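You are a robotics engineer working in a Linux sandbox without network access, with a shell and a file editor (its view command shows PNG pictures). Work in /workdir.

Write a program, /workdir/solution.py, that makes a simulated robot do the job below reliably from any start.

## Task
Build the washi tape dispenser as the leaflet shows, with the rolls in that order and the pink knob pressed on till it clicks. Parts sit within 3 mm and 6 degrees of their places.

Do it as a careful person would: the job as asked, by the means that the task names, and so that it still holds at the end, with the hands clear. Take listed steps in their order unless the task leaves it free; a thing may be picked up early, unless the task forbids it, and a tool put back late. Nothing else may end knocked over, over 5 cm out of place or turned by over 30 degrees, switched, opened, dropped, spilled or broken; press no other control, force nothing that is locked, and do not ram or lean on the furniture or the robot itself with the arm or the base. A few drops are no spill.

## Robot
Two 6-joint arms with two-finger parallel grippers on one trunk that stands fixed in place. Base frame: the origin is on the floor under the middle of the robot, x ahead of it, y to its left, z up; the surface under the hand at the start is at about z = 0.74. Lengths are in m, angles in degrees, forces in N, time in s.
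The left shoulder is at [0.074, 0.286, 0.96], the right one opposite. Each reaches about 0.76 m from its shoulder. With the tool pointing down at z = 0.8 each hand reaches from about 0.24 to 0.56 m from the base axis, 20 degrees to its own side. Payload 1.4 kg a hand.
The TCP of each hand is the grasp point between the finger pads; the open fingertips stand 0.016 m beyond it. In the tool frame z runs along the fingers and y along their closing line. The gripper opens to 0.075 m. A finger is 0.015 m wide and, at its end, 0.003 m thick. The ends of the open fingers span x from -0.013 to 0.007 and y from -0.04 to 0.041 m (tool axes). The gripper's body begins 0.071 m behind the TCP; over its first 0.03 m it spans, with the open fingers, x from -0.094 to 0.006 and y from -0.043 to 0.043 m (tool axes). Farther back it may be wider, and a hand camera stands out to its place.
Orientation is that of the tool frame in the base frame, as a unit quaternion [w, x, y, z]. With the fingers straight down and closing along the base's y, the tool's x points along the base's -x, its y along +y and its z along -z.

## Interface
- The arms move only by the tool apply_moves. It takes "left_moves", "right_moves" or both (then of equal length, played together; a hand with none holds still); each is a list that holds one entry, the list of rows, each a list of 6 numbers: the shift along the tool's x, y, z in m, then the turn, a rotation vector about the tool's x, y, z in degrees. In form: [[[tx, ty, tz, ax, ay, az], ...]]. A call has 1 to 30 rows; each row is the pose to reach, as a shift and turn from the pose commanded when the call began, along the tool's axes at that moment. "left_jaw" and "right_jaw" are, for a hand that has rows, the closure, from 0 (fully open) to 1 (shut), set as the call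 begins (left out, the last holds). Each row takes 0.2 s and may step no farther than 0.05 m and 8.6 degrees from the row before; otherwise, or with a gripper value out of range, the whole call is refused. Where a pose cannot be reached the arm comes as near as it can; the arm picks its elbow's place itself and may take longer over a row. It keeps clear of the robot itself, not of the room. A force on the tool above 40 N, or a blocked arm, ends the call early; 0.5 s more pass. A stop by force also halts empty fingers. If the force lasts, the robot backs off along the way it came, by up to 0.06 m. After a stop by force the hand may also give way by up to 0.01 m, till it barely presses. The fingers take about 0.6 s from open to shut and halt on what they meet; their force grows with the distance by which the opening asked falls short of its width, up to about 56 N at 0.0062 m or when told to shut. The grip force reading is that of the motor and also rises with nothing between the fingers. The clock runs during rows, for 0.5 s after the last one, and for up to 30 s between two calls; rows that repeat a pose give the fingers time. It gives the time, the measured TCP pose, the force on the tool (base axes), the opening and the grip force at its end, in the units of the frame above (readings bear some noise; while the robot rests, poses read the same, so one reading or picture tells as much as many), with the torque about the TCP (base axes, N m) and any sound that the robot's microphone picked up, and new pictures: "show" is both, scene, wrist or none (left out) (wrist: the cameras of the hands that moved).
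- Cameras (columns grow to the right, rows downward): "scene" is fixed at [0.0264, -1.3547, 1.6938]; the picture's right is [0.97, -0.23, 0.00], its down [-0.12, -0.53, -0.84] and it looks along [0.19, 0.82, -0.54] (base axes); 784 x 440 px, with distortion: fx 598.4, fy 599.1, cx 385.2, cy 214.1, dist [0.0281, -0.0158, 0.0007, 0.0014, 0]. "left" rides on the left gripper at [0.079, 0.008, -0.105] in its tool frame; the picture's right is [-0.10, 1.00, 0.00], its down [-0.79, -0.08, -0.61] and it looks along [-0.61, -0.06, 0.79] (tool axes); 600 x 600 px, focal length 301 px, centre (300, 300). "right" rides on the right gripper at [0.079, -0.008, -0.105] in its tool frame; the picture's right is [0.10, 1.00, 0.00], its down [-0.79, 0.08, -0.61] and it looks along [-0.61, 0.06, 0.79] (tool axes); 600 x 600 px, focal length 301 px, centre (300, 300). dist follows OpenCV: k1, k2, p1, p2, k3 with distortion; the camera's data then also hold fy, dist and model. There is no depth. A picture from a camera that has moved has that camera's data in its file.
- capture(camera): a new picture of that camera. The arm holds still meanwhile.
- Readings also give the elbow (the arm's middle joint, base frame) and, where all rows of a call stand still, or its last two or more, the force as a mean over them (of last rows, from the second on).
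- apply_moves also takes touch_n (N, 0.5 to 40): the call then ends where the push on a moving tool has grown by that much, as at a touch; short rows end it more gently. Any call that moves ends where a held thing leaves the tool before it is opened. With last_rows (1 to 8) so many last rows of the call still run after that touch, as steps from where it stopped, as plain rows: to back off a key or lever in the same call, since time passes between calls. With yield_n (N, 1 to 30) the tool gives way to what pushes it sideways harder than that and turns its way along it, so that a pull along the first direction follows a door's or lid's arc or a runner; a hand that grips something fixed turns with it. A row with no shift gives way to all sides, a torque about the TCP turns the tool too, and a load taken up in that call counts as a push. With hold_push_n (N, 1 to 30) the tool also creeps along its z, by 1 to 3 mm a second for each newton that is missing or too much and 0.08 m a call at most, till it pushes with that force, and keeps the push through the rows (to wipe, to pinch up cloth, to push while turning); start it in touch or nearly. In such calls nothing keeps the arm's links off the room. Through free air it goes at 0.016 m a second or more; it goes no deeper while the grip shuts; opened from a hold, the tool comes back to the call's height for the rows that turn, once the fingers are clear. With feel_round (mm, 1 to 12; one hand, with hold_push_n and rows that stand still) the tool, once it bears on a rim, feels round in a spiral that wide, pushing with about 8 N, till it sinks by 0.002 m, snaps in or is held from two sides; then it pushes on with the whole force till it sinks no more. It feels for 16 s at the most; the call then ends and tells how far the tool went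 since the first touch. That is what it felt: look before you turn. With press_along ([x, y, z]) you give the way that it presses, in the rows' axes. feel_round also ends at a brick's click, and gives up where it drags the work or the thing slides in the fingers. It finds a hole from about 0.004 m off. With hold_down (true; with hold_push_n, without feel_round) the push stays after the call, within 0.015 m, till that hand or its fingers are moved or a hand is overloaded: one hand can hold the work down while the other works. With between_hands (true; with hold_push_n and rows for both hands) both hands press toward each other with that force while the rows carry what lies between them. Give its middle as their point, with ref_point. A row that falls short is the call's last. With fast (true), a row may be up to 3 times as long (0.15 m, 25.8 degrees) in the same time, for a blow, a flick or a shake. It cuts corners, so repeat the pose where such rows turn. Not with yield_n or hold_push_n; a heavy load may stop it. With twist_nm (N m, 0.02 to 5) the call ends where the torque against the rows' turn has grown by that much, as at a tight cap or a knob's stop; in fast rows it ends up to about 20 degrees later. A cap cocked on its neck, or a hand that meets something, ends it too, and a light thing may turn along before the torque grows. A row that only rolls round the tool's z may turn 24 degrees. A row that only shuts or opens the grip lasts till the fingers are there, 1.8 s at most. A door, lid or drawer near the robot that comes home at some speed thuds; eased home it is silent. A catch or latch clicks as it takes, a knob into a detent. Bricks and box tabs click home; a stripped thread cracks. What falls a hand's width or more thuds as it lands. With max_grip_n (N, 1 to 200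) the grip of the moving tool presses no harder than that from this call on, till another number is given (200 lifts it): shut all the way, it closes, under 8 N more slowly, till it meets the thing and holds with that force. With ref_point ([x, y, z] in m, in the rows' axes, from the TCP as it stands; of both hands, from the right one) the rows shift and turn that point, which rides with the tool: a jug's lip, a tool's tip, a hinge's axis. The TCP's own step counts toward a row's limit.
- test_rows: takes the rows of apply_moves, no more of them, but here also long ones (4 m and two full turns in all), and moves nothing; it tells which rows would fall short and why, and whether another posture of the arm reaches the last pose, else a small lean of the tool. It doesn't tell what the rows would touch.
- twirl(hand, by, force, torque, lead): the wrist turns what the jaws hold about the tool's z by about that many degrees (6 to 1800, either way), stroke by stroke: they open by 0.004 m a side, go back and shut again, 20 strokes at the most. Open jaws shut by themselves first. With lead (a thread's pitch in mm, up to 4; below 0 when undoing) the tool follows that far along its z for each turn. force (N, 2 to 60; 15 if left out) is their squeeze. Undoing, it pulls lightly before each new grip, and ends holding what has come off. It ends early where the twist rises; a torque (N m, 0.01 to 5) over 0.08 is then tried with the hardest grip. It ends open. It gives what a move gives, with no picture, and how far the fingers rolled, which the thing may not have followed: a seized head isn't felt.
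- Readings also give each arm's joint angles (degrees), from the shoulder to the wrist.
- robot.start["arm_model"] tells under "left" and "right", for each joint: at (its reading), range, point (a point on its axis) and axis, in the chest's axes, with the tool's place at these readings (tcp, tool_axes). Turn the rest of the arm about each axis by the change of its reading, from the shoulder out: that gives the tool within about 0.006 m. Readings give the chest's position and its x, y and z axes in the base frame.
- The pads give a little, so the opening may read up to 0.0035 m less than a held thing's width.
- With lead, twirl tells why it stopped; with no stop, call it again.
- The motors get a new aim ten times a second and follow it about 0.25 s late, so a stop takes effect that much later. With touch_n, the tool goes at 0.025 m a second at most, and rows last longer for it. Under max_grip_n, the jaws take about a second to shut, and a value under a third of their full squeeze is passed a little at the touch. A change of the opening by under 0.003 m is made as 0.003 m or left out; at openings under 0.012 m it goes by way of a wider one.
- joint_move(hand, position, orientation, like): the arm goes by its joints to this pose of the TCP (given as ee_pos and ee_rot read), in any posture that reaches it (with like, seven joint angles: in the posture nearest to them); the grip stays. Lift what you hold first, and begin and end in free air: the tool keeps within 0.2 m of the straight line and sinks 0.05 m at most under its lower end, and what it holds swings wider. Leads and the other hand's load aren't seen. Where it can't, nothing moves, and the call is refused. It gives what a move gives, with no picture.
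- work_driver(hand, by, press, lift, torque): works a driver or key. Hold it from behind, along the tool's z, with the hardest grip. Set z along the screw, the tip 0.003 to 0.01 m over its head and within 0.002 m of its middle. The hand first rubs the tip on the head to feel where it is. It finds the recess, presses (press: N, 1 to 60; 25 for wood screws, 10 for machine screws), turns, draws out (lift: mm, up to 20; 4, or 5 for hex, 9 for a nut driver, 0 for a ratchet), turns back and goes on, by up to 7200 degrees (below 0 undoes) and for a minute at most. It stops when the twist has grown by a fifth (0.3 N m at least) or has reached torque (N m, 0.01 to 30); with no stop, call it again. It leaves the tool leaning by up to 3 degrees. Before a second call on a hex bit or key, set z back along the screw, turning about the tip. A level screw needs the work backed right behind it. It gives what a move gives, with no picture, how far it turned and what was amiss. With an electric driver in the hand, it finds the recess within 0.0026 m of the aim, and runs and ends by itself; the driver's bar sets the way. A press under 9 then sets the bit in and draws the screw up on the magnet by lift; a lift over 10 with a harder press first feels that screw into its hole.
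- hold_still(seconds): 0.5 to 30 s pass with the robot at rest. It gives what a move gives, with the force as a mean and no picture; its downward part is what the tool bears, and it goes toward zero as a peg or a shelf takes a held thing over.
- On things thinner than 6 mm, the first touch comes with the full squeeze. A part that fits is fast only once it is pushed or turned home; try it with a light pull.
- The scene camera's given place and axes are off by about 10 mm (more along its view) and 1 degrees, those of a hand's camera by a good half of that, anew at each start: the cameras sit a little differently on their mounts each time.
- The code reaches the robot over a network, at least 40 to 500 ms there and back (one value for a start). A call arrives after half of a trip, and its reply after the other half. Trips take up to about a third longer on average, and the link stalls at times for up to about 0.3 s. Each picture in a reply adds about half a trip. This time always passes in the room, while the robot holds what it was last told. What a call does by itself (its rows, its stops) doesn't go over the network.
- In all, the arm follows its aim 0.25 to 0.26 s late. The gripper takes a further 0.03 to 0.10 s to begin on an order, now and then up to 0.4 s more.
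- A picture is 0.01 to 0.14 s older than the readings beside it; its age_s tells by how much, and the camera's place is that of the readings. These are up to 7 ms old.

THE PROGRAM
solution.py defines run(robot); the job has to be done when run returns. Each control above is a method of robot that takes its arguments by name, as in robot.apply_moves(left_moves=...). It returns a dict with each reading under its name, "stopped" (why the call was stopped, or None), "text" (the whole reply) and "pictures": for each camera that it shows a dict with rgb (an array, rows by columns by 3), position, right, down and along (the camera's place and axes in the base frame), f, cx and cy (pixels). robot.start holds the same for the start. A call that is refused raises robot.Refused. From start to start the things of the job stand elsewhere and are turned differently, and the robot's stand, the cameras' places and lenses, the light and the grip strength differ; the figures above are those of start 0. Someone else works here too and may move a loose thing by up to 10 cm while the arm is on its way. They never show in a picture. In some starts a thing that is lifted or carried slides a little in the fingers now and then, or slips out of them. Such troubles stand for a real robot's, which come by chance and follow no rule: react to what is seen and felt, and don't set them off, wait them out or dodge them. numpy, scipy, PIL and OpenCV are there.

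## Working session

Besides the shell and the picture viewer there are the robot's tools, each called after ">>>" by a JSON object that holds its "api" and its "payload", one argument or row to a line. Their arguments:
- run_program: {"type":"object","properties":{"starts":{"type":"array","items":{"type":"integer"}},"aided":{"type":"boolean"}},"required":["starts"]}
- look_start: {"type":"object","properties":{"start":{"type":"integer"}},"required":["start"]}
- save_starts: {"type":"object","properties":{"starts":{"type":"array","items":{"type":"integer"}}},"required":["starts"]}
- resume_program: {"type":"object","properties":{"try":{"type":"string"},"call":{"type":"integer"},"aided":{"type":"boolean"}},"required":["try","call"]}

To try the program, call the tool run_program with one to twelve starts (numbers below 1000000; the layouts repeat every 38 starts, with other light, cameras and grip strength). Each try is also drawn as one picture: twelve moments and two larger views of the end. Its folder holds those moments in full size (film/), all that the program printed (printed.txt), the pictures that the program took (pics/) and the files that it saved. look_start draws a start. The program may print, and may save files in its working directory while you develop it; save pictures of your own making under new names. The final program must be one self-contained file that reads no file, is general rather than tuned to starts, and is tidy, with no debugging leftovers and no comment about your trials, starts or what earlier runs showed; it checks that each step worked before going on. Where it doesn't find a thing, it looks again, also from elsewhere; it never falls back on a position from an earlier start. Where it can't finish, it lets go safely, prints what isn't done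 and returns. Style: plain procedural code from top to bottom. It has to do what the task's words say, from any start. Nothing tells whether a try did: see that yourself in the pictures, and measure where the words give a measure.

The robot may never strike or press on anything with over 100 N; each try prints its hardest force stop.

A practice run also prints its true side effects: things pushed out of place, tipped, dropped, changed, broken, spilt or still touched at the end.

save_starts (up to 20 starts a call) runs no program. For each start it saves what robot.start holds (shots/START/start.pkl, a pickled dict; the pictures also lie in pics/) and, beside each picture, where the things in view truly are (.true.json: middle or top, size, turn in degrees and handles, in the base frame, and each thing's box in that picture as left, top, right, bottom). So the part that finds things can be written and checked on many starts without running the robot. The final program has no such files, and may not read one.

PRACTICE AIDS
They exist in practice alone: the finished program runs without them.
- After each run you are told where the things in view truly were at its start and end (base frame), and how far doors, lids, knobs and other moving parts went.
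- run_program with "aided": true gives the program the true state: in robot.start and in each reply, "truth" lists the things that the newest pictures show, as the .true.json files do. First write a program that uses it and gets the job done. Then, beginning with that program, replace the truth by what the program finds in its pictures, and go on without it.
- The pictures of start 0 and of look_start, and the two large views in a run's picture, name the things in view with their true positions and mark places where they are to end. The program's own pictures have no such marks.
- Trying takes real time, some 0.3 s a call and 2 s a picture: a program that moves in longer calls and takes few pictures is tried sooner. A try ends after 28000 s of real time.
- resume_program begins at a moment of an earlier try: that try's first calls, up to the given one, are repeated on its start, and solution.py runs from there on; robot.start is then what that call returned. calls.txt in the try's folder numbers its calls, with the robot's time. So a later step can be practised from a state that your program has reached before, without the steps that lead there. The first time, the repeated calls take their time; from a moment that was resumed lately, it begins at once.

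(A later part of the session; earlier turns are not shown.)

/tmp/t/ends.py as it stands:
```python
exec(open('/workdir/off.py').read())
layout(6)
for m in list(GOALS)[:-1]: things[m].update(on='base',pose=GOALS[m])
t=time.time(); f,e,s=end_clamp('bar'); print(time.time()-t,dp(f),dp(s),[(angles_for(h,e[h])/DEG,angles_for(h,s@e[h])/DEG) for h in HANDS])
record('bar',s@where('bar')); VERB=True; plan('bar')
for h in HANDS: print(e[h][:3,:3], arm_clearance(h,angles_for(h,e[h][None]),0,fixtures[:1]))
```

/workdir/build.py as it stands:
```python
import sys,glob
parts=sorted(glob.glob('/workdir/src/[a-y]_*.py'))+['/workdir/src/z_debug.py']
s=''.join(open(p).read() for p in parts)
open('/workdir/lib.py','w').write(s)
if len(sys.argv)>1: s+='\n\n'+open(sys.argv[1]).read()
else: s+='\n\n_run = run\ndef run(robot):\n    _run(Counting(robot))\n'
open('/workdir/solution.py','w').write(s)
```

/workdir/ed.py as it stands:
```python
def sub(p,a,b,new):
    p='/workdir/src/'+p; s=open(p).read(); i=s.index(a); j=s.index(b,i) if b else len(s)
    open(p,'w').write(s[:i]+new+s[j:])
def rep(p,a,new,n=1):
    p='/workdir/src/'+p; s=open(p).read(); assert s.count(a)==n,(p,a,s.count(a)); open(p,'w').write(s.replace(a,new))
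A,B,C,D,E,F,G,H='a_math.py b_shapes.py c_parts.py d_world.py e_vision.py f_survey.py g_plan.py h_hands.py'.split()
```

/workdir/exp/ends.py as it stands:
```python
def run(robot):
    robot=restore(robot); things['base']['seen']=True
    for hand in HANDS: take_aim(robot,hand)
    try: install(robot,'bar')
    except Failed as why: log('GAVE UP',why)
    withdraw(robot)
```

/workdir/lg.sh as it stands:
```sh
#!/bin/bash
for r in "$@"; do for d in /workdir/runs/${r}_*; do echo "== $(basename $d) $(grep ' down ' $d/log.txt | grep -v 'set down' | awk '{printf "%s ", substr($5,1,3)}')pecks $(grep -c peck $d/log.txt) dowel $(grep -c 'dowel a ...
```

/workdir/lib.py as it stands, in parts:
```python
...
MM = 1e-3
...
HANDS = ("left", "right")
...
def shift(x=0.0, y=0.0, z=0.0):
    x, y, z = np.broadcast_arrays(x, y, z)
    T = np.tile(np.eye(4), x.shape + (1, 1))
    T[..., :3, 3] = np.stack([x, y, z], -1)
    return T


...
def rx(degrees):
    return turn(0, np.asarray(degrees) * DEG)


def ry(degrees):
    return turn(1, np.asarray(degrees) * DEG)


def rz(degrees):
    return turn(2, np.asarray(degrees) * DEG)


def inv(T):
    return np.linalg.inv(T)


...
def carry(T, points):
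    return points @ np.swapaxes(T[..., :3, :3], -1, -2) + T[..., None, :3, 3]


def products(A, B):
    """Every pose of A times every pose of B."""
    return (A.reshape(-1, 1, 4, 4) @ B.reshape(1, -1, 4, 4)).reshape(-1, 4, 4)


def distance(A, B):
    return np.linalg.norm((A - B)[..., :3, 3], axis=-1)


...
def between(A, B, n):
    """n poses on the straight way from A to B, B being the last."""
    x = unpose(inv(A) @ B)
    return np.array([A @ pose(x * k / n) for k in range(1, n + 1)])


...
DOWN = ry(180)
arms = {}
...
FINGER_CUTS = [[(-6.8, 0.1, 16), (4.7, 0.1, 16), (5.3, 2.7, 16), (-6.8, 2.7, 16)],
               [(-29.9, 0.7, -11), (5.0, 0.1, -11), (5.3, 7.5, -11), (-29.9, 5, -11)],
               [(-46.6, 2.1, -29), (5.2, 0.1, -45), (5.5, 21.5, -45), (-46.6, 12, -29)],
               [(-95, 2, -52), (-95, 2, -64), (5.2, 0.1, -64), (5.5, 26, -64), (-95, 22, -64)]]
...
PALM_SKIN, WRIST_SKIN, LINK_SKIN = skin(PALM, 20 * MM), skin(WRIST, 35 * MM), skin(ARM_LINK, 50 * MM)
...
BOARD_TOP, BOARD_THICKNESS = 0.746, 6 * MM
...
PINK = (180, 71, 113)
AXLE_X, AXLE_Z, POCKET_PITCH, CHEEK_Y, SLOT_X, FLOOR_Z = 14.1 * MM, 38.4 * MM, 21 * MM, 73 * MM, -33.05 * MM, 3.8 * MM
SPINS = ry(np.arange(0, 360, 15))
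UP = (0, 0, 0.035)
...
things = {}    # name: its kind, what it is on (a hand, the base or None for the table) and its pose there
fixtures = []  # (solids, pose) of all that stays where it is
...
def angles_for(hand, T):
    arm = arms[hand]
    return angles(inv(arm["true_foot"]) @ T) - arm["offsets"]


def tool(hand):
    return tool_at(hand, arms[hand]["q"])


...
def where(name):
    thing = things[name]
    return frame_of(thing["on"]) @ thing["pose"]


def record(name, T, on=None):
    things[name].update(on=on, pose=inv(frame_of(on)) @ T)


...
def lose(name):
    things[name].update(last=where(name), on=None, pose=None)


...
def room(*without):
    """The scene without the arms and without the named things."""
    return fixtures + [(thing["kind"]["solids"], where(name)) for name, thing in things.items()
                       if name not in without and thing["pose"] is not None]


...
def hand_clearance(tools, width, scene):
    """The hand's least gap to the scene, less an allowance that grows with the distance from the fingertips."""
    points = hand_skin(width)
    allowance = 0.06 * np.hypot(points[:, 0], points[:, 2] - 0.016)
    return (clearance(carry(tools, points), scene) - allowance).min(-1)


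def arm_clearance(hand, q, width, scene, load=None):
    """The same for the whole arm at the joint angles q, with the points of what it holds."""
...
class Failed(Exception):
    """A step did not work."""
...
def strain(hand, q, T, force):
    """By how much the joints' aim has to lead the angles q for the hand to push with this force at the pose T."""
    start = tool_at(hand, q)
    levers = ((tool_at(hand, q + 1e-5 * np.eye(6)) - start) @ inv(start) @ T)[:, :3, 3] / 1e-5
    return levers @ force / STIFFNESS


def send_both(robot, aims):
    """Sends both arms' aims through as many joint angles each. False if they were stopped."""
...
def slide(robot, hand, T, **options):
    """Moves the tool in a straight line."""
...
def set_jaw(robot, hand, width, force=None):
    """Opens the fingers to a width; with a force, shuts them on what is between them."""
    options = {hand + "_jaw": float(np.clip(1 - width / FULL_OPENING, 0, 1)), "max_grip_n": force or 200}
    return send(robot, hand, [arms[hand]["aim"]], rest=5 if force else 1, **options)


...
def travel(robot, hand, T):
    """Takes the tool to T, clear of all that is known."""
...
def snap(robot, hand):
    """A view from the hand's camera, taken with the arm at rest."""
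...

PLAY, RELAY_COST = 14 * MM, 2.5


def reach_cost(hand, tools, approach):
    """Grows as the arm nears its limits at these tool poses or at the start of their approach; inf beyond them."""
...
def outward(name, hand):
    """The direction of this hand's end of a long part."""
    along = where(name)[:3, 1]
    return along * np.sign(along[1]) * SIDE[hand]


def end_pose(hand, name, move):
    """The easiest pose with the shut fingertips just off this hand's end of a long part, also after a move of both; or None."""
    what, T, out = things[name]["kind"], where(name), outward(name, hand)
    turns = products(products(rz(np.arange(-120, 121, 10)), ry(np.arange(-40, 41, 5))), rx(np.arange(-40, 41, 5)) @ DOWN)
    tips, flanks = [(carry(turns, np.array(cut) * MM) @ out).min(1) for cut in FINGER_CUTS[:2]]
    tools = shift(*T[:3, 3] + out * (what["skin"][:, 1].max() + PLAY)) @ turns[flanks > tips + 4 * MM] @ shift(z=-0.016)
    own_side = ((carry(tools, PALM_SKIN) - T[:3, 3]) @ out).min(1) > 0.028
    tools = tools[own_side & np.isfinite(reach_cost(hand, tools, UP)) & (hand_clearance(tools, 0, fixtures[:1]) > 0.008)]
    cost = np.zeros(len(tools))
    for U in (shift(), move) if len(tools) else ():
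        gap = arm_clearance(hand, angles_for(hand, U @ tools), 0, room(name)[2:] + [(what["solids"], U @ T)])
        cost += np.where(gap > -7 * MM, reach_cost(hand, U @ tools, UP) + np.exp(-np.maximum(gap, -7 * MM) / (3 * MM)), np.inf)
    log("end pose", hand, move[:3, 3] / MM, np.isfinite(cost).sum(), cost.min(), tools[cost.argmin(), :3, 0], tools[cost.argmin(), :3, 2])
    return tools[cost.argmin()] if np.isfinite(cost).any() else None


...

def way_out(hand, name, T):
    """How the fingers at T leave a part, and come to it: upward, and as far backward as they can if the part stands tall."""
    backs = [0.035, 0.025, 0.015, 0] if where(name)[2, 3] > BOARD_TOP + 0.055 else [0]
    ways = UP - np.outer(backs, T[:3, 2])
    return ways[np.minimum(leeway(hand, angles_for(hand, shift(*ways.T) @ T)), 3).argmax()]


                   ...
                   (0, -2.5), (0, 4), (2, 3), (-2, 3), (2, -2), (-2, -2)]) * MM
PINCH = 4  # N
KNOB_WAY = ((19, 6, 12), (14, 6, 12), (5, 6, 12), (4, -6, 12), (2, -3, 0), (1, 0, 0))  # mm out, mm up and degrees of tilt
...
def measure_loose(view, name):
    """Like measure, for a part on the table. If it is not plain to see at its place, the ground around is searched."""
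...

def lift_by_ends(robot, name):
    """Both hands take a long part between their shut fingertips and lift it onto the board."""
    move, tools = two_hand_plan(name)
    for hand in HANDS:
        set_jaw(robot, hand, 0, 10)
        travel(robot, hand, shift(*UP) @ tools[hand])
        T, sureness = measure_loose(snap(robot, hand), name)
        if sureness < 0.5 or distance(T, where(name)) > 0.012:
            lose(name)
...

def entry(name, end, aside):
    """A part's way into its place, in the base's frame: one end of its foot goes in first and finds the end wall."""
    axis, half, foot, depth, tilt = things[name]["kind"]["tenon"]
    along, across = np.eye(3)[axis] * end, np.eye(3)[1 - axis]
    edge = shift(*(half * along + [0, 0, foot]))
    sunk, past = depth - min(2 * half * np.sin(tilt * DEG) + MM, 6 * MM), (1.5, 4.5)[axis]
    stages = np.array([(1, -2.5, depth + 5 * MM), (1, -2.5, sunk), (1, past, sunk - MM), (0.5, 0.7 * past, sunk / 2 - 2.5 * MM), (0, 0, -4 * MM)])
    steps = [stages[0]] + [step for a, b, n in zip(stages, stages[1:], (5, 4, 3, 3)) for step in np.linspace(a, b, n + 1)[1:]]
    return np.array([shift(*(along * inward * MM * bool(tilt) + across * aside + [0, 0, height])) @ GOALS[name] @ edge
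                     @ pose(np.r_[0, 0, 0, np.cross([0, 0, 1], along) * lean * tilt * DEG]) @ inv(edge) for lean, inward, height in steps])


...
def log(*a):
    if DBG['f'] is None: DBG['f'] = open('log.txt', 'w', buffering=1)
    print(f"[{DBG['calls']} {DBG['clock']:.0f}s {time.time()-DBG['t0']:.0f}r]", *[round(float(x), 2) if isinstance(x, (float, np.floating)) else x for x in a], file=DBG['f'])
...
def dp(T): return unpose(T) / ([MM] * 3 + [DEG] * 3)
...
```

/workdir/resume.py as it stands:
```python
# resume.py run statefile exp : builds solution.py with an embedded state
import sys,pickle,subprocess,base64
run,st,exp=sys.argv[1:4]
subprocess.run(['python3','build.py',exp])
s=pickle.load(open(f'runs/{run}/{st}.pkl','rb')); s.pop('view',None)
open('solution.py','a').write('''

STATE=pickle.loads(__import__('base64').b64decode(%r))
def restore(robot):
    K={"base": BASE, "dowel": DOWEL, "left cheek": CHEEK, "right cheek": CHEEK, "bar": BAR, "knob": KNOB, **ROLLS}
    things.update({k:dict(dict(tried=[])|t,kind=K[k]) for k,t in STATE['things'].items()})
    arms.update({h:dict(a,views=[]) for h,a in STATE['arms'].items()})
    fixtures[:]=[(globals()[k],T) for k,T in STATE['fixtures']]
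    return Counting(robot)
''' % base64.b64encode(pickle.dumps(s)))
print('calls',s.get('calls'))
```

View /workdir/v/m.jpg

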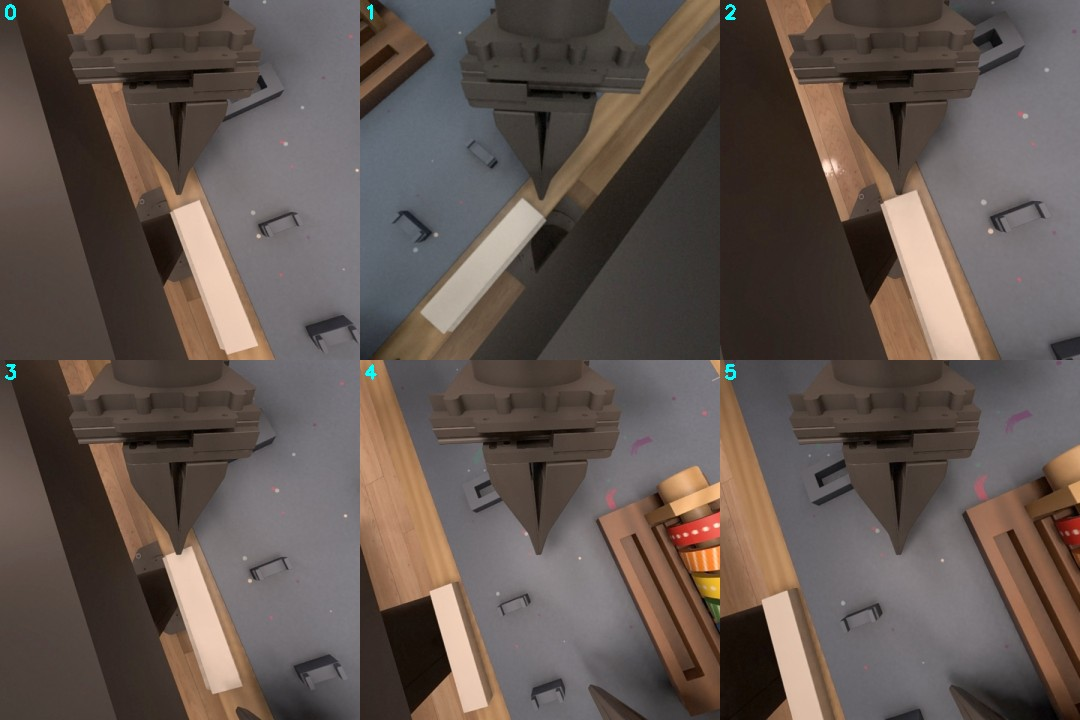

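```bash
cd /workdir; python3 - <<'EOF'
exec(open('/workdir/ed.py').read())
sub(G,'def end_pose(','def way_out(','''def end_pose(hand, name):
    """The easiest pose with the shut fingertips, and nothing else of the hand, just off this hand's end of a long part."""
    what, T, out = things[name]["kind"], where(name), outward(name, hand)
    turns = products(products(rz(np.arange(-120, 121, 10)), ry(np.arange(-40, 41, 5))), rx(np.arange(-40, 41, 5)) @ DOWN)
    tips, flanks = [(carry(turns, np.array(cut) * MM) @ out).min(1) for cut in FINGER_CUTS[:2]]
    tip = np.maximum(T[:3, 3] + out * (what["skin"][:, 1].max() + PLAY) - [0, 0, 3 * MM], [-1, -1, BOARD_TOP - 4 * MM])
    tools = shift(*tip) @ turns[flanks > tips + 4 * MM] @ shift(z=-0.016)
    own_side = ((carry(tools, PALM_SKIN) - T[:3, 3]) @ out).min(1) > 0.028
    cost = reach_cost(hand, tools, UP) + reach_cost(hand, HOP @ tools, UP)
    able = own_side & np.isfinite(cost) & (hand_clearance(tools, 0, fixtures[:1]) > 0.008)
    for move in (shift(z=6 * MM), HOP @ shift(z=6 * MM)):
        if able.any():
            gap = arm_clearance(hand, angles_for(hand, move @ tools[able]), 0, room(name)[1:])
            cost[able] += np.exp(-np.maximum(gap, -4 * MM) / (3 * MM))
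            able[able] = gap > -4 * MM
    log("end pose", hand, able.sum(), cost[able].min(initial=99))
    if not able.any():
        lose(name)
        raise Failed(f"the {name} is out of reach")
    return tools[able][cost[able].argmin()]


''')
rep(G,'''PLAY, RELAY_COST = 14 * MM, 2.5
''','''PLAY, RELAY_COST = 14 * MM, 2.5
HOP = shift(0.04, 0, BOARD_THICKNESS)  # from the table's edge onto the board
''')
sub(H,'def lift_by_ends(','def entry(','''def pinch_along(robot, name, tools, moves, pinches):
    """Both hands make the same moves from their poses at a part's ends, each move with its share of the pinch."""
    aims = {hand: [] for hand in HANDS}
    for hand, (move, pinch) in product(HANDS, zip(moves, pinches)):
        inward = -outward(name, hand) * pinch
        T = shift(*0.6 * PLAY * inward) @ move @ tools[hand]
        q = angles_for(hand, T)
        aims[hand].append(q + strain(hand, q, T @ shift(z=0.016), PINCH * inward))
    if not send_both(robot, {hand: np.array(aims[hand]) for hand in HANDS}):
        raise Failed("the hands were stopped")
    log("carry", *[(tool(hand) - moves[-1] @ tools[hand])[:3, 3] / MM for hand in HANDS], arms["left"]["force"])
    snap(robot, "left")


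def lift_by_ends(robot, name):
    """Both hands take a long part between their shut fingertips and lift it away from the trunk."""
    tools = {}
    for hand in HANDS:
        set_jaw(robot, hand, 0, 10)
        travel(robot, hand, shift(*UP) @ end_pose(hand, name))
        T, sureness = measure_loose(snap(robot, hand), name)
        if sureness < 0.5 or distance(T, where(name)) > 0.012:
            lose(name)
            raise Failed(f"the {name} is not where it was")
        tools[hand] = shift(*(T - where(name))[:2, 3]) @ end_pose(hand, name)
    for hand in HANDS:
        slide(robot, hand, tools[hand], pace=0.2)
        log("at end", dp(inv(tools[hand]) @ tool(hand)))
    up, ramp = shift(z=0.015), np.linspace(0, 1, 12)
    pinch_along(robot, name, tools, [shift()] * 12, ramp)
    pinch_along(robot, name, tools, np.concatenate([between(A, B, 7) for A, B in ((shift(), up), (up, up @ HOP), (up @ HOP, HOP))]), [1] * 21)
    pinch_along(robot, name, tools, [HOP] * 12, ramp[::-1])
    lose(name)
    for hand in HANDS:
        slide(robot, hand, shift(*UP) @ tool(hand))


''')
rep(H,'PINCH = 4','PINCH = 8')
EOF
python3 resume.py 055_start310 state342 exp/ends.py
```

```text
calls None
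```

>>> {"api": "resume_program", "payload": {
  "try": "055_start310",
  "call": 342
}}

```text
start 310: the program ran to its end; ended at 987 s after 63 calls; force stops 0; side effects: none; picture: runs/061_start310/film.png
truly, at the start (base frame, m): dispenser cheek middle [0.29, 0.15, 0.773], turned -90.0 degrees; dispenser cheek middle [0.29, -0.19, 0.773], turned -90.0 degrees; patterned roll middle [0.463, -0.35, 0.753], turned -159.0 degrees; patterned roll middle [0.496, 0.136, 0.753], turned -124.0 degrees; patterned roll middle [0.354, -0.262, 0.753], turned -111.0 degrees; patterned roll middle [0.502, 0.322, 0.753], turned -45.0 degrees; patterned roll middle [0.523, -0.154, 0.753], turned -111.0 degrees; patterned roll middle [0.241, 0.214, 0.753], turned -170.0 degrees; dowel middle [0.263, -0.019, 0.767], turned 0.0 degrees; tear bar middle [0.192, 0.006, 0.747], turned -91.0 degrees; end knob middle [0.235, -0.181, 0.755], turned -90.0 degrees; taping board middle [0.38, -0.02, 0.751], turned -90.0 degrees; dispenser base middle [0.426, -0.02, 0.76], turned -90.0 degrees
truly, at the end (base frame, m): dispenser cheek middle [0.44, 0.053, 0.777], turned -90.0 degrees; dispenser cheek middle [0.44, -0.093, 0.777], turned -90.0 degrees; patterned roll middle [0.44, 0.032, 0.785], turned -1.0 degrees; patterned roll middle [0.44, 0.011, 0.785], turned -1.0 degrees; patterned roll middle [0.441, -0.01, 0.784], turned -2.0 degrees; patterned roll middle [0.441, -0.03, 0.784], turned 0.0 degrees; patterned roll middle [0.441, -0.051, 0.784], turned -180.0 degrees; patterned roll middle [0.44, -0.072, 0.785], turned 0.0 degrees; dowel middle [0.439, -0.017, 0.783], turned 0.0 degrees; tear bar middle [0.393, -0.02, 0.766], turned 90.0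 degrees; end knob middle [0.439, -0.108, 0.783], turned 0.0 degrees
```

```bash
cd /workdir; grep "carry\|FAILED\|plan bar\|agreed bar . 0.[6-9]\|TEXT\|at end\|end pose" runs/061_start310/log.txt | cut -c1-250 | head -40; python3 show.py 061_start310 3 0.6 2r 3r 4r
```

```text
[2 0s 5r] plan bar left 0 inf 5.13 [310. 255. 760.   0.   0.   0.]
[3 830s 9r] end pose left 15 1.2
[5 837s 14r] end pose left 15 1.2
[6 842s 16r] end pose right 5 1.45
[8 846s 19r] end pose right 5 1.45
[9 848s 20r] at end [ 1.92  1.02 -1.82 -0.03  0.31 -0.26]
[10 850s 21r] at end [ 1.8  -2.79 -1.67  0.4   0.12 -0.1 ]
[11 854s 24r] carry [-2.26 -7.45  3.41] [-0.41 11.27  4.97] [-0.7  7.5  1. ]
[13 860s 30r] carry [ -0.41 -11.37   3.36] [-3.08  8.9   4.59] [-1.   6.6  0.3]
[15 864s 34r] carry [ 2.2  -4.55  2.6 ] [0.85 3.92 3.11] [ 0.4 -1.   1.5]
[26 889s 53r] agreed bar 1 0.88 [225.37   2.19 752.69   3.31  96.32  -0.89]
[26 889s 53r] agreed bar 1 0.97 [222.08   3.03 750.75  98.53  -2.59 146.29]
[26 889s 57r] plan bar right 51 2.07 7.41 [ 430.   -270.    811.     41.77 -100.84 -100.84]
[41 931s 90r] plan bar right 28 1.44 2.14 None
```

View /workdir/v/m.jpg

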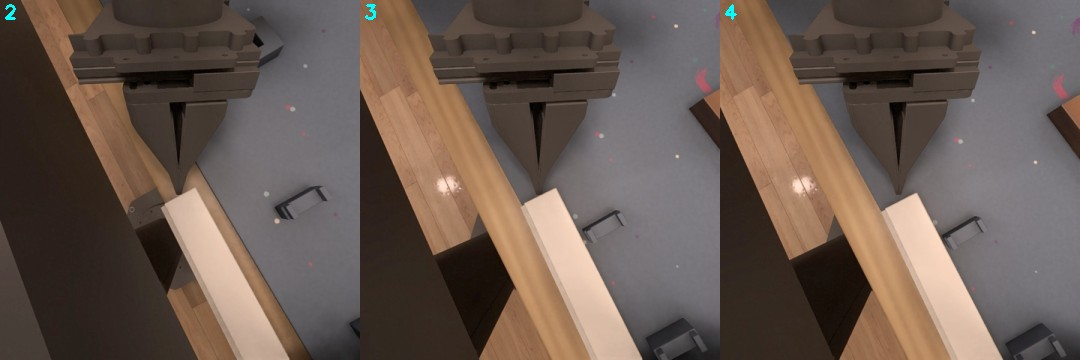

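```bash
cd /workdir; python3 - <<'EOF'
exec(open('/workdir/ed.py').read())
rep(H,'''    snap(robot, "left")


def lift_by_ends''','''

def lift_by_ends''')
rep(C,', FLOOR_Z = 14.1 * MM, 38.4 * MM, 21 * MM, 73 * MM, -33.05 * MM, 3.8 * MM',' = 14.1 * MM, 38.4 * MM, 21 * MM, 73 * MM, -33.05 * MM')
rep(H,'''    lose(name)
    for hand in HANDS:
        slide(robot, hand, shift(*UP) @ tool(hand))
''','''    record(name, HOP @ where(name))
    lose(name)
    for hand in HANDS:
        slide(robot, hand, shift(*UP) @ tool(hand))
''')
EOF
python3 build.py
```

```text
(no output)
```

>>> {"api": "run_program", "payload": {
  "starts": [44,82,196,348,500,538,300,301,302,303,304,305]
}}

```text
start 44: the program ran to its end; ended at 994 s after 444 calls; force stops 0; side effects: none; picture: runs/062_start44/film.png
truly, at the start (base frame, m): dispenser cheek middle [0.29, 0.15, 0.773], turned -90.0 degrees; dispenser cheek middle [0.29, -0.19, 0.773], turned -90.0 degrees; patterned roll middle [0.463, -0.35, 0.753], turned -159.0 degrees; patterned roll middle [0.496, 0.136, 0.753], turned -124.0 degrees; patterned roll middle [0.354, -0.262, 0.753], turned -111.0 degrees; patterned roll middle [0.502, 0.322, 0.753], turned -45.0 degrees; patterned roll middle [0.523, -0.154, 0.753], turned -111.0 degrees; patterned roll middle [0.241, 0.214, 0.753], turned -170.0 degrees; dowel middle [0.263, -0.019, 0.767], turned 0.0 degrees; tear bar middle [0.192, 0.006, 0.747], turned -91.0 degrees; end knob middle [0.235, -0.181, 0.755], turned -90.0 degrees; taping board middle [0.38, -0.02, 0.751], turned -90.0 degrees; dispenser base middle [0.426, -0.02, 0.76], turned -90.0 degrees
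truly, at the end (base frame, m): dispenser cheek middle [0.44, 0.053, 0.777], turned -90.0 degrees; dispenser cheek middle [0.44, -0.093, 0.777], turned -90.0 degrees; patterned roll middle [0.44, 0.032, 0.785], turned -2.0 degrees; patterned roll middle [0.441, 0.011, 0.784], turned -1.0 degrees; patterned roll middle [0.439, -0.01, 0.784], turned -1.0 degrees; patterned roll middle [0.439, -0.031, 0.784], turned -1.0 degrees; patterned roll middle [0.441, -0.052, 0.784], turned 0.0 degrees; patterned roll middle [0.439, -0.073, 0.784], turned 0.0 degrees; dowel middle [0.439, -0.015, 0.783], turned 0.0 degrees; tear bar middle [0.393, -0.02, 0.766], turned 90.0 degrees; end knob middle [0.439, -0.107, 0.783], turned 0.0 degrees

start 82: the program ran to its end; ended at 943 s after 437 calls; force stops 0; side effects: none; picture: runs/062_start82/film.png
truly, at the start (base frame, m): dispenser cheek middle [0.29, 0.15, 0.773], turned -90.0 degrees; dispenser cheek middle [0.29, -0.19, 0.773], turned -90.0 degrees; patterned roll middle [0.463, -0.35, 0.753], turned -159.0 degrees; patterned roll middle [0.496, 0.136, 0.753], turned -124.0 degrees; patterned roll middle [0.354, -0.262, 0.753], turned -111.0 degrees; patterned roll middle [0.502, 0.322, 0.753], turned -45.0 degrees; patterned roll middle [0.523, -0.154, 0.753], turned -111.0 degrees; patterned roll middle [0.241, 0.214, 0.753], turned -170.0 degrees; dowel middle [0.263, -0.019, 0.767], turned 0.0 degrees; tear bar middle [0.192, 0.006, 0.747], turned -91.0 degrees; end knob middle [0.235, -0.181, 0.755], turned -90.0 degrees; taping board middle [0.38, -0.02, 0.751], turned -90.0 degrees; dispenser base middle [0.426, -0.02, 0.76], turned -90.0 degrees
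truly, at the end (base frame, m): dispenser cheek middle [0.44, 0.053, 0.777], turned -90.0 degrees; dispenser cheek middle [0.44, -0.093, 0.777], turned -90.0 degrees; patterned roll middle [0.439, 0.032, 0.784], turned -1.0 degrees; patterned roll middle [0.441, 0.011, 0.784], turned -1.0 degrees; patterned roll middle [0.441, -0.01, 0.784], turned -1.0 degrees; patterned roll middle [0.441, -0.031, 0.784], turned 0.0 degrees; patterned roll middle [0.44, -0.052, 0.784], turned 179.0 degrees; patterned roll middle [0.439, -0.072, 0.784], turned 0.0 degrees; dowel middle [0.441, -0.015, 0.784], turned 0.0 degrees; tear bar middle [0.393, -0.02, 0.766], turned -90.0 degrees; end knob middle [0.441, -0.107, 0.784], turned 0.0 degrees

start 196: the program ran to its end; ended at 971 s after 399 calls; force stops 0; side effects: none; picture: runs/062_start196/film.png
truly, at the start (base frame, m): dispenser cheek middle [0.29, 0.15, 0.773], turned -90.0 degrees; dispenser cheek middle [0.29, -0.19, 0.773], turned -90.0 degrees; patterned roll middle [0.463, -0.35, 0.753], turned -159.0 degrees; patterned roll middle [0.496, 0.136, 0.753], turned -124.0 degrees; patterned roll middle [0.354, -0.262, 0.753], turned -111.0 degrees; patterned roll middle [0.502, 0.322, 0.753], turned -45.0 degrees; patterned roll middle [0.523, -0.154, 0.753], turned -111.0 degrees; patterned roll middle [0.241, 0.214, 0.753], turned -170.0 degrees; dowel middle [0.263, -0.019, 0.767], turned 0.0 degrees; tear bar middle [0.192, 0.006, 0.747], turned -91.0 degrees; end knob middle [0.235, -0.181, 0.755], turned -90.0 degrees; taping board middle [0.38, -0.02, 0.751], turned -90.0 degrees; dispenser base middle [0.426, -0.02, 0.76], turned -90.0 degrees
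truly, at the end (base frame, m): dispenser cheek middle [0.44, 0.053, 0.777], turned -90.0 degrees; dispenser cheek middle [0.44, -0.093, 0.777], turned -90.0 degrees; patterned roll middle [0.44, 0.033, 0.785], turned 0.0 degrees; patterned roll middle [0.439, 0.011, 0.784], turned -2.0 degrees; patterned roll middle [0.441, -0.01, 0.784], turned -1.0 degrees; patterned roll middle [0.439, -0.03, 0.784], turned -1.0 degrees; patterned roll middle [0.44, -0.052, 0.785], turned 180.0 degrees; patterned roll middle [0.441, -0.073, 0.784], turned -180.0 degrees; dowel middle [0.44, -0.015, 0.783], turned 0.0 degrees; tear bar middle [0.393, -0.02, 0.766], turned 90.0 degrees; end knob middle [0.44, -0.107, 0.783], turned 0.0 degrees

start 348: the program ran to its end; ended at 1243 s after 507 calls; force stops 1, the hardest at 40 N; side effects: none; picture: runs/062_start348/film.png
truly, at the start (base frame, m): dispenser cheek middle [0.29, 0.15, 0.773], turned -90.0 degrees; dispenser cheek middle [0.29, -0.19, 0.773], turned -90.0 degrees; patterned roll middle [0.463, -0.35, 0.753], turned -159.0 degrees; patterned roll middle [0.496, 0.136, 0.753], turned -124.0 degrees; patterned roll middle [0.354, -0.262, 0.753], turned -111.0 degrees; patterned roll middle [0.502, 0.322, 0.753], turned -45.0 degrees; patterned roll middle [0.523, -0.154, 0.753], turned -111.0 degrees; patterned roll middle [0.241, 0.214, 0.753], turned -170.0 degrees; dowel middle [0.263, -0.019, 0.767], turned 0.0 degrees; tear bar middle [0.192, 0.006, 0.747], turned -91.0 degrees; end knob middle [0.235, -0.181, 0.755], turned -90.0 degrees; taping board middle [0.38, -0.02, 0.751], turned -90.0 degrees; dispenser base middle [0.426, -0.02, 0.76], turned -90.0 degrees
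truly, at the end (base frame, m): dispenser cheek middle [0.44, 0.053, 0.777], turned -90.0 degrees; dispenser cheek middle [0.44, -0.093, 0.777], turned -90.0 degrees; patterned roll middle [0.439, 0.032, 0.784], turned -1.0 degrees; patterned roll middle [0.441, 0.011, 0.784], turned -2.0 degrees; patterned roll middle [0.441, -0.01, 0.784], turned 0.0 degrees; patterned roll middle [0.439, -0.031, 0.784], turned -1.0 degrees; patterned roll middle [0.439, -0.052, 0.784], turned 178.0 degrees; patterned roll middle [0.439, -0.073, 0.784], turned 0.0 degrees; dowel middle [0.441, -0.016, 0.784], turned 0.0 degrees; tear bar middle [0.393, -0.02, 0.766], turned -90.0 degrees; end knob middle [0.441, -0.107, 0.784], turned 0.0 degrees

start 500: the program ran to its end; ended at 885 s after 425 calls; force stops 0; side effects: none; picture: runs/062_start500/film.png
truly, at the start (base frame, m): dispenser cheek middle [0.29, 0.15, 0.773], turned -90.0 degrees; dispenser cheek middle [0.29, -0.19, 0.773], turned -90.0 degrees; patterned roll middle [0.463, -0.35, 0.753], turned -159.0 degrees; patterned roll middle [0.496, 0.136, 0.753], turned -123.0 degrees; patterned roll middle [0.354, -0.262, 0.753], turned -111.0 degrees; patterned roll middle [0.502, 0.322, 0.753], turned -45.0 degrees; patterned roll middle [0.523, -0.154, 0.753], turned -110.0 degrees; patterned roll middle [0.241, 0.214, 0.753], turned -170.0 degrees; dowel middle [0.263, -0.019, 0.767], turned 0.0 degrees; tear bar middle [0.192, 0.006, 0.747], turned -91.0 degrees; end knob middle [0.235, -0.181, 0.755], turned -90.0 degrees; taping board middle [0.38, -0.02, 0.751], turned -90.0 degrees; dispenser base middle [0.426, -0.02, 0.76], turned -90.0 degrees
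truly, at the end (base frame, m): dispenser cheek middle [0.441, 0.053, 0.777], turned -90.0 degrees; dispenser cheek middle [0.44, -0.093, 0.777], turned -90.0 degrees; patterned roll middle [0.44, 0.032, 0.784], turned -1.0 degrees; patterned roll middle [0.441, 0.011, 0.784], turned -1.0 degrees; patterned roll middle [0.441, -0.01, 0.784], turned -1.0 degrees; patterned roll middle [0.441, -0.031, 0.784], turned -2.0 degrees; patterned roll middle [0.44, -0.052, 0.784], turned 180.0 degrees; patterned roll middle [0.441, -0.072, 0.784], turned 0.0 degrees; dowel middle [0.44, -0.015, 0.783], turned 0.0 degrees; tear bar middle [0.393, -0.02, 0.766], turned 90.0 degrees; end knob middle [0.44, -0.107, 0.783], turned 0.0 degrees

start 538: the program ran to its end; ended at 936 s after 445 calls; force stops 0; side effects: none; picture: runs/062_start538/film.png
truly, at the start (base frame, m): dispenser cheek middle [0.29, 0.15, 0.773], turned -90.0 degrees; dispenser cheek middle [0.29, -0.19, 0.773], turned -90.0 degrees; patterned roll middle [0.463, -0.35, 0.753], turned -159.0 degrees; patterned roll middle [0.496, 0.136, 0.753], turned -124.0 degrees; patterned roll middle [0.354, -0.262, 0.753], turned -111.0 degrees; patterned roll middle [0.502, 0.322, 0.753], turned -45.0 degrees; patterned roll middle [0.523, -0.154, 0.753], turned -111.0 degrees; patterned roll middle [0.241, 0.214, 0.753], turned -170.0 degrees; dowel middle [0.263, -0.019, 0.767], turned 0.0 degrees; tear bar middle [0.192, 0.006, 0.747], turned -91.0 degrees; end knob middle [0.235, -0.181, 0.755], turned -90.0 degrees; taping board middle [0.38, -0.02, 0.751], turned -90.0 degrees; dispenser base middle [0.426, -0.02, 0.76], turned -90.0 degrees
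truly, at the end (base frame, m): dispenser cheek middle [0.441, 0.053, 0.777], turned -90.0 degrees; dispenser cheek middle [0.441, -0.093, 0.777], turned -90.0 degrees; patterned roll middle [0.44, 0.032, 0.785], turned -1.0 degrees; patterned roll middle [0.441, 0.012, 0.784], turned 0.0 degrees; patterned roll middle [0.441, -0.01, 0.784], turned 0.0 degrees; patterned roll middle [0.441, -0.031, 0.784], turned -2.0 degrees; patterned roll middle [0.441, -0.051, 0.784], turned 179.0 degrees; patterned roll middle [0.439, -0.073, 0.784], turned 0.0 degrees; dowel middle [0.442, -0.016, 0.784], turned 0.0 degrees; tear bar middle [0.393, -0.02, 0.766], turned 90.0 degrees; end knob middle [0.442, -0.107, 0.783], turned 0.0 degrees

start 300: the program ran to its end; ended at 972 s after 400 calls; force stops 0; side effects: none; picture: runs/062_start300/film.png
truly, at the start (base frame, m): dispenser cheek middle [0.44, 0.15, 0.773], turned -90.0 degrees; dispenser cheek middle [0.44, -0.19, 0.773], turned -90.0 degrees; patterned roll middle [0.607, -0.347, 0.753], turned 80.0 degrees; patterned roll middle [0.571, 0.299, 0.753], turned -73.0 degrees; patterned roll middle [0.488, -0.381, 0.753], turned -20.0 degrees; patterned roll middle [0.555, 0.125, 0.753], turned 36.0 degrees; patterned roll middle [0.353, -0.096, 0.751], turned 22.0 degrees; patterned roll middle [0.412, 0.197, 0.753], turned -171.0 degrees; dowel middle [0.413, -0.019, 0.767], turned 0.0 degrees; tear bar middle [0.542, -0.247, 0.762], turned 142.0 degrees; end knob middle [0.632, -0.174, 0.755], turned 124.0 degrees; taping board middle [0.53, -0.02, 0.751], turned -90.0 degrees; dispenser base middle [0.576, -0.02, 0.76], turned -90.0 degrees
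truly, at the end (base frame, m): dispenser cheek middle [0.59, 0.053, 0.777], turned -90.0 degrees; dispenser cheek middle [0.59, -0.093, 0.777], turned -90.0 degrees; patterned roll middle [0.59, 0.033, 0.784], turned 0.0 degrees; patterned roll middle [0.59, 0.011, 0.784], turned -2.0 degrees; patterned roll middle [0.591, -0.009, 0.784], turned 0.0 degrees; patterned roll middle [0.589, -0.031, 0.784], turned 179.0 degrees; patterned roll middle [0.591, -0.052, 0.784], turned -1.0 degrees; patterned roll middle [0.589, -0.072, 0.784], turned 0.0 degrees; dowel middle [0.591, -0.015, 0.784], turned 0.0 degrees; tear bar middle [0.543, -0.02, 0.766], turned -90.0 degrees; end knob middle [0.591, -0.107, 0.783], turned 0.0 degrees

start 301: the program ran to its end; ended at 1080 s after 468 calls; force stops 0; side effects: none; picture: runs/062_start301/film.png
truly, at the start (base frame, m): dispenser cheek middle [0.34, 0.15, 0.773], turned -90.0 degrees; dispenser cheek middle [0.34, -0.19, 0.773], turned -90.0 degrees; patterned roll middle [0.337, -0.252, 0.753], turned -160.0 degrees; patterned roll middle [0.396, 0.343, 0.753], turned -3.0 degrees; patterned roll middle [0.257, -0.289, 0.752], turned 69.0 degrees; patterned roll middle [0.292, 0.201, 0.753], turned 9.0 degrees; patterned roll middle [0.475, -0.348, 0.753], turned 121.0 degrees; patterned roll middle [0.381, 0.246, 0.753], turned 138.0 degrees; dowel middle [0.313, -0.019, 0.767], turned 0.0 degrees; tear bar middle [0.525, 0.098, 0.762], turned 5.0 degrees; end knob middle [0.566, -0.228, 0.755], turned -107.0 degrees; taping board middle [0.43, -0.02, 0.751], turned -90.0 degrees; dispenser base middle [0.476, -0.02, 0.76], turned -90.0 degrees
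truly, at the end (base frame, m): dispenser cheek middle [0.49, 0.053, 0.777], turned -90.0 degrees; dispenser cheek middle [0.49, -0.093, 0.777], turned -90.0 degrees; patterned roll middle [0.49, 0.032, 0.784], turned -1.0 degrees; patterned roll middle [0.49, 0.011, 0.784], turned 179.0 degrees; patterned roll middle [0.49, -0.01, 0.784], turned 180.0 degrees; patterned roll middle [0.49, -0.031, 0.784], turned 179.0 degrees; patterned roll middle [0.491, -0.051, 0.784], turned 1.0 degrees; patterned roll middle [0.491, -0.073, 0.785], turned 0.0 degrees; dowel middle [0.491, -0.016, 0.784], turned 0.0 degrees; tear bar middle [0.443, -0.02, 0.766], turned -90.0 degrees; end knob middle [0.491, -0.108, 0.784], turned 180.0 degrees

start 302: the program ran to its end; ended at 831 s after 414 calls; force stops 0; side effects: none; picture: runs/062_start302/film.png
truly, at the start (base frame, m): dispenser cheek middle [0.34, 0.15, 0.773], turned -90.0 degrees; dispenser cheek middle [0.34, -0.19, 0.773], turned -90.0 degrees; patterned roll middle [0.448, -0.366, 0.753], turned -113.0 degrees; patterned roll middle [0.463, 0.147, 0.753], turned 166.0 degrees; patterned roll middle [0.547, -0.287, 0.753], turned -126.0 degrees; patterned roll middle [0.586, 0.014, 0.753], turned -98.0 degrees; patterned roll middle [0.585, 0.12, 0.753], turned -122.0 degrees; patterned roll middle [0.517, 0.293, 0.753], turned 23.0 degrees; dowel middle [0.313, -0.019, 0.767], turned 0.0 degrees; tear bar middle [0.4, 0.102, 0.762], turned 93.0 degrees; end knob middle [0.273, -0.359, 0.755], turned -47.0 degrees; taping board middle [0.43, -0.02, 0.751], turned -90.0 degrees; dispenser base middle [0.476, -0.02, 0.76], turned -90.0 degrees
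truly, at the end (base frame, m): dispenser cheek middle [0.49, 0.053, 0.777], turned -90.0 degrees; dispenser cheek middle [0.49, -0.093, 0.777], turned -90.0 degrees; patterned roll middle [0.491, 0.032, 0.784], turned -1.0 degrees; patterned roll middle [0.491, 0.011, 0.785], turned -1.0 degrees; patterned roll middle [0.491, -0.01, 0.784], turned -179.0 degrees; patterned roll middle [0.491, -0.03, 0.784], turned 179.0 degrees; patterned roll middle [0.491, -0.052, 0.784], turned 0.0 degrees; patterned roll middle [0.491, -0.073, 0.785], turned -179.0 degrees; dowel middle [0.491, -0.016, 0.784], turned 180.0 degrees; tear bar middle [0.443, -0.02, 0.766], turned 90.0 degrees; end knob middle [0.491, -0.108, 0.784], turned 0.0 degrees

start 303: the program ran to its end; ended at 953 s after 427 calls; force stops 0; side effects: none; picture: runs/062_start303/film.png
truly, at the start (base frame, m): dispenser cheek middle [0.39, 0.15, 0.773], turned -90.0 degrees; dispenser cheek middle [0.39, -0.19, 0.773], turned -90.0 degrees; patterned roll middle [0.548, -0.317, 0.753], turned 101.0 degrees; patterned roll middle [0.596, 0.165, 0.753], turned 41.0 degrees; patterned roll middle [0.339, -0.288, 0.753], turned -178.0 degrees; patterned roll middle [0.347, 0.289, 0.753], turned 73.0 degrees; patterned roll middle [0.552, -0.172, 0.753], turned 17.0 degrees; patterned roll middle [0.431, 0.214, 0.753], turned -106.0 degrees; dowel middle [0.363, -0.019, 0.767], turned 0.0 degrees; tear bar middle [0.638, -0.076, 0.762], turned -108.0 degrees; end knob middle [0.611, -0.276, 0.755], turned 33.0 degrees; taping board middle [0.48, -0.02, 0.751], turned -90.0 degrees; dispenser base middle [0.526, -0.02, 0.76], turned -90.0 degrees
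truly, at the end (base frame, m): dispenser cheek middle [0.541, 0.052, 0.777], turned -90.0 degrees; dispenser cheek middle [0.54, -0.093, 0.777], turned -90.0 degrees; patterned roll middle [0.54, 0.032, 0.784], turned -1.0 degrees; patterned roll middle [0.54, 0.011, 0.784], turned -180.0 degrees; patterned roll middle [0.54, -0.01, 0.784], turned -1.0 degrees; patterned roll middle [0.54, -0.031, 0.784], turned 180.0 degrees; patterned roll middle [0.54, -0.052, 0.784], turned -1.0 degrees; patterned roll middle [0.541, -0.073, 0.784], turned 0.0 degrees; dowel middle [0.54, -0.016, 0.784], turned 0.0 degrees; tear bar middle [0.494, -0.02, 0.766], turned -90.0 degrees; end knob middle [0.539, -0.107, 0.783], turned 0.0 degrees

start 304: the program ran to its end; ended at 1061 s after 414 calls; force stops 0; side effects: none; picture: runs/062_start304/film.png
truly, at the start (base frame, m): dispenser cheek middle [0.29, 0.2, 0.773], turned -90.0 degrees; dispenser cheek middle [0.29, -0.14, 0.773], turned -90.0 degrees; patterned roll middle [0.322, -0.294, 0.753], turned 170.0 degrees; patterned roll middle [0.538, 0.149, 0.753], turned 106.0 degrees; patterned roll middle [0.514, -0.215, 0.753], turned -54.0 degrees; patterned roll middle [0.483, 0.283, 0.753], turned -63.0 degrees; patterned roll middle [0.497, -0.133, 0.753], turned -130.0 degrees; patterned roll middle [0.325, 0.295, 0.753], turned 110.0 degrees; dowel middle [0.263, 0.031, 0.767], turned 0.0 degrees; tear bar middle [0.382, 0.202, 0.762], turned 88.0 degrees; end knob middle [0.208, 0.025, 0.753], turned 154.0 degrees; taping board middle [0.38, 0.03, 0.751], turned -90.0 degrees; dispenser base middle [0.426, 0.03, 0.76], turned -90.0 degrees; tape dispenser leaflet middle [0.699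, -0.06, 0.873], turned -86.0 degrees
truly, at the end (base frame, m): dispenser cheek middle [0.441, 0.103, 0.777], turned -90.0 degrees; dispenser cheek middle [0.441, -0.043, 0.777], turned -90.0 degrees; patterned roll middle [0.44, 0.083, 0.784], turned 0.0 degrees; patterned roll middle [0.441, 0.062, 0.784], turned -2.0 degrees; patterned roll middle [0.441, 0.041, 0.784], turned 178.0 degrees; patterned roll middle [0.44, 0.019, 0.784], turned 179.0 degrees; patterned roll middle [0.439, -0.001, 0.784], turned 180.0 degrees; patterned roll middle [0.44, -0.023, 0.784], turned 0.0 degrees; dowel middle [0.441, 0.034, 0.784], turned 0.0 degrees; tear bar middle [0.393, 0.03, 0.766], turned 90.0 degrees; end knob middle [0.441, -0.058, 0.783], turned 0.0 degrees

start 305: the program ran to its end; ended at 881 s after 409 calls; force stops 0; side effects: none; picture: runs/062_start305/film.png
truly, at the start (base frame, m): dispenser cheek middle [0.39, 0.25, 0.773], turned -90.0 degrees; dispenser cheek middle [0.39, -0.09, 0.773], turned -90.0 degrees; patterned roll middle [0.325, -0.256, 0.753], turned 31.0 degrees; patterned roll middle [0.428, 0.192, 0.753], turned 81.0 degrees; patterned roll middle [0.399, -0.15, 0.753], turned -178.0 degrees; patterned roll middle [0.373, 0.323, 0.753], turned 53.0 degrees; patterned roll middle [0.571, -0.187, 0.753], turned 29.0 degrees; patterned roll middle [0.545, 0.399, 0.753], turned 166.0 degrees; dowel middle [0.363, 0.081, 0.767], turned 0.0 degrees; tear bar middle [0.425, 0.08, 0.762], turned -90.0 degrees; end knob middle [0.631, 0.005, 0.755], turned 28.0 degrees; taping board middle [0.48, 0.08, 0.751], turned -90.0 degrees; dispenser base middle [0.526, 0.08, 0.76], turned -90.0 degrees
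truly, at the end (base frame, m): dispenser cheek middle [0.541, 0.153, 0.777], turned -90.0 degrees; dispenser cheek middle [0.54, 0.007, 0.777], turned -90.0 degrees; patterned roll middle [0.539, 0.133, 0.784], turned 179.0 degrees; patterned roll middle [0.541, 0.112, 0.784], turned -1.0 degrees; patterned roll middle [0.54, 0.091, 0.784], turned 179.0 degrees; patterned roll middle [0.541, 0.07, 0.784], turned 179.0 degrees; patterned roll middle [0.54, 0.048, 0.784], turned -1.0 degrees; patterned roll middle [0.539, 0.028, 0.784], turned 0.0 degrees; dowel middle [0.541, 0.084, 0.784], turned 180.0 degrees; tear bar middle [0.493, 0.08, 0.766], turned -90.0 degrees; end knob middle [0.541, -0.008, 0.783], turned 180.0 degrees
```

```bash
cd /workdir; ./lg.sh 062 | grep -v "heard: snap" | cut -c1-200; grep -c carry runs/062_start*/log.txt
```

```text
== 062_start196 lef rig red ora yel gre blu pur bar pecks 1 dowel 7
== 062_start300 lef rig red ora yel gre gre blu pur bar pecks 1 dowel 7
[119] FAILED the orange is not where it was
== 062_start301 lef rig red ora yel gre blu pur bar pecks 1 dowel 8
[151] FAILED the fingers do not get round the yellow
[157] FAILED the yellow is not where it was
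[167] TEXT right ["right hand out of reach, approached as far as the arm can: row 11 (row 11: the arm would me
[187] FAILED the yellow slipped out of the fingers
[225] FAILED the green slipped out of the fingers
[253] FAILED the green slipped out of the fingers
[315] FAILED the purple is not where it was
== 062_start302 lef lef rig red ora yel gre blu pur bar pecks 1 dowel 8
[141] FAILED the orange slipped out of the fingers
== 062_start303 lef rig red ora yel gre gre gre gre gre gre blu pur bar pecks 1 dowel 7
[291] FAILED the purple is not where it was
== 062_start304 lef rig red ora ora ora ora ora yel gre blu pur bar pecks 1 dowel 7
[349] FAILED the knob slipped out of the fingers
== 062_start305 lef rig red ora yel gre blu pur bar pecks 1 dowel 11
[53] FAILED the left cheek slipped out of the fingers
[184] FAILED the yellow slipped out of the fingers
== 062_start348 lef rig red ora yel gre blu pur bar pecks 1 dowel 7
[118] FAILED the orange slipped out of the fingers
[198] FAILED the green slipped out of the fingers
[258] FAILED the purple is not where it was
[268] TEXT left ["left hand out of reach, approached as far as the arm can: row 15 (row 15: the arm would meet
[283] FAILED something lies where the purple was to be set down
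[312] FAILED the purple is not where it was
[416] TEXT left ['stopped in row 5 (left hand): the force on the tool passed its limit at 40 N (the readings a
[439] FAILED the bar slipped out of the fingers
== 062_start44 lef rig red ora yel gre blu pur bar pecks 1 dowel 7
[137] FAILED the orange slipped out of the fingers
[233] FAILED the blue is not where it was
== 062_start500 lef rig red ora yel gre blu pur bar pecks 1 dowel 7
[3] TEXT right ['head pan, tilt: [-6.7, 65.5]']
[4] TEXT left ['head pan, tilt: [-6.7, 65.5]']
[5] TEXT left ['head pan, tilt: [-6.7, 65.5]']
[6] TEXT left ['head pan, tilt: [-6.7, 65.5]']
[7] TEXT left ['head pan, tilt: [-6.7, 65.5]']
[8] TEXT left ['head pan, tilt: [-6.7, 65.5]']
[9] TEXT left ['head pan, tilt: [-6.7, 65.5]']
[10] TEXT left ['head pan, tilt: [-6.7, 65.5]']
== 062_start538 lef rig red ora yel gre blu pur bar pecks 1 dowel 7
[195] FAILED the green is not where it was
[207] FAILED the green is not where it was
== 062_start82 lef rig red ora ora yel gre blu pur bar pecks 1 dowel 7
[381] TEXT right ["right hand out of reach, approached as far as the arm can: row 5 (row 5: the arm would meet
[382] FAILED out of reach
[408] FAILED the bar slipped out of the fingers
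runs/062_start196/log.txt:3
runs/062_start300/log.txt:0
runs/062_start301/log.txt:0
runs/062_start302/log.txt:0
runs/062_start303/log.txt:0
runs/062_start304/log.txt:0
runs/062_start305/log.txt:0
runs/062_start348/log.txt:3
runs/062_start44/log.txt:3
runs/062_start500/log.txt:3
runs/062_start538/log.txt:3
runs/062_start82/log.txt:3
```

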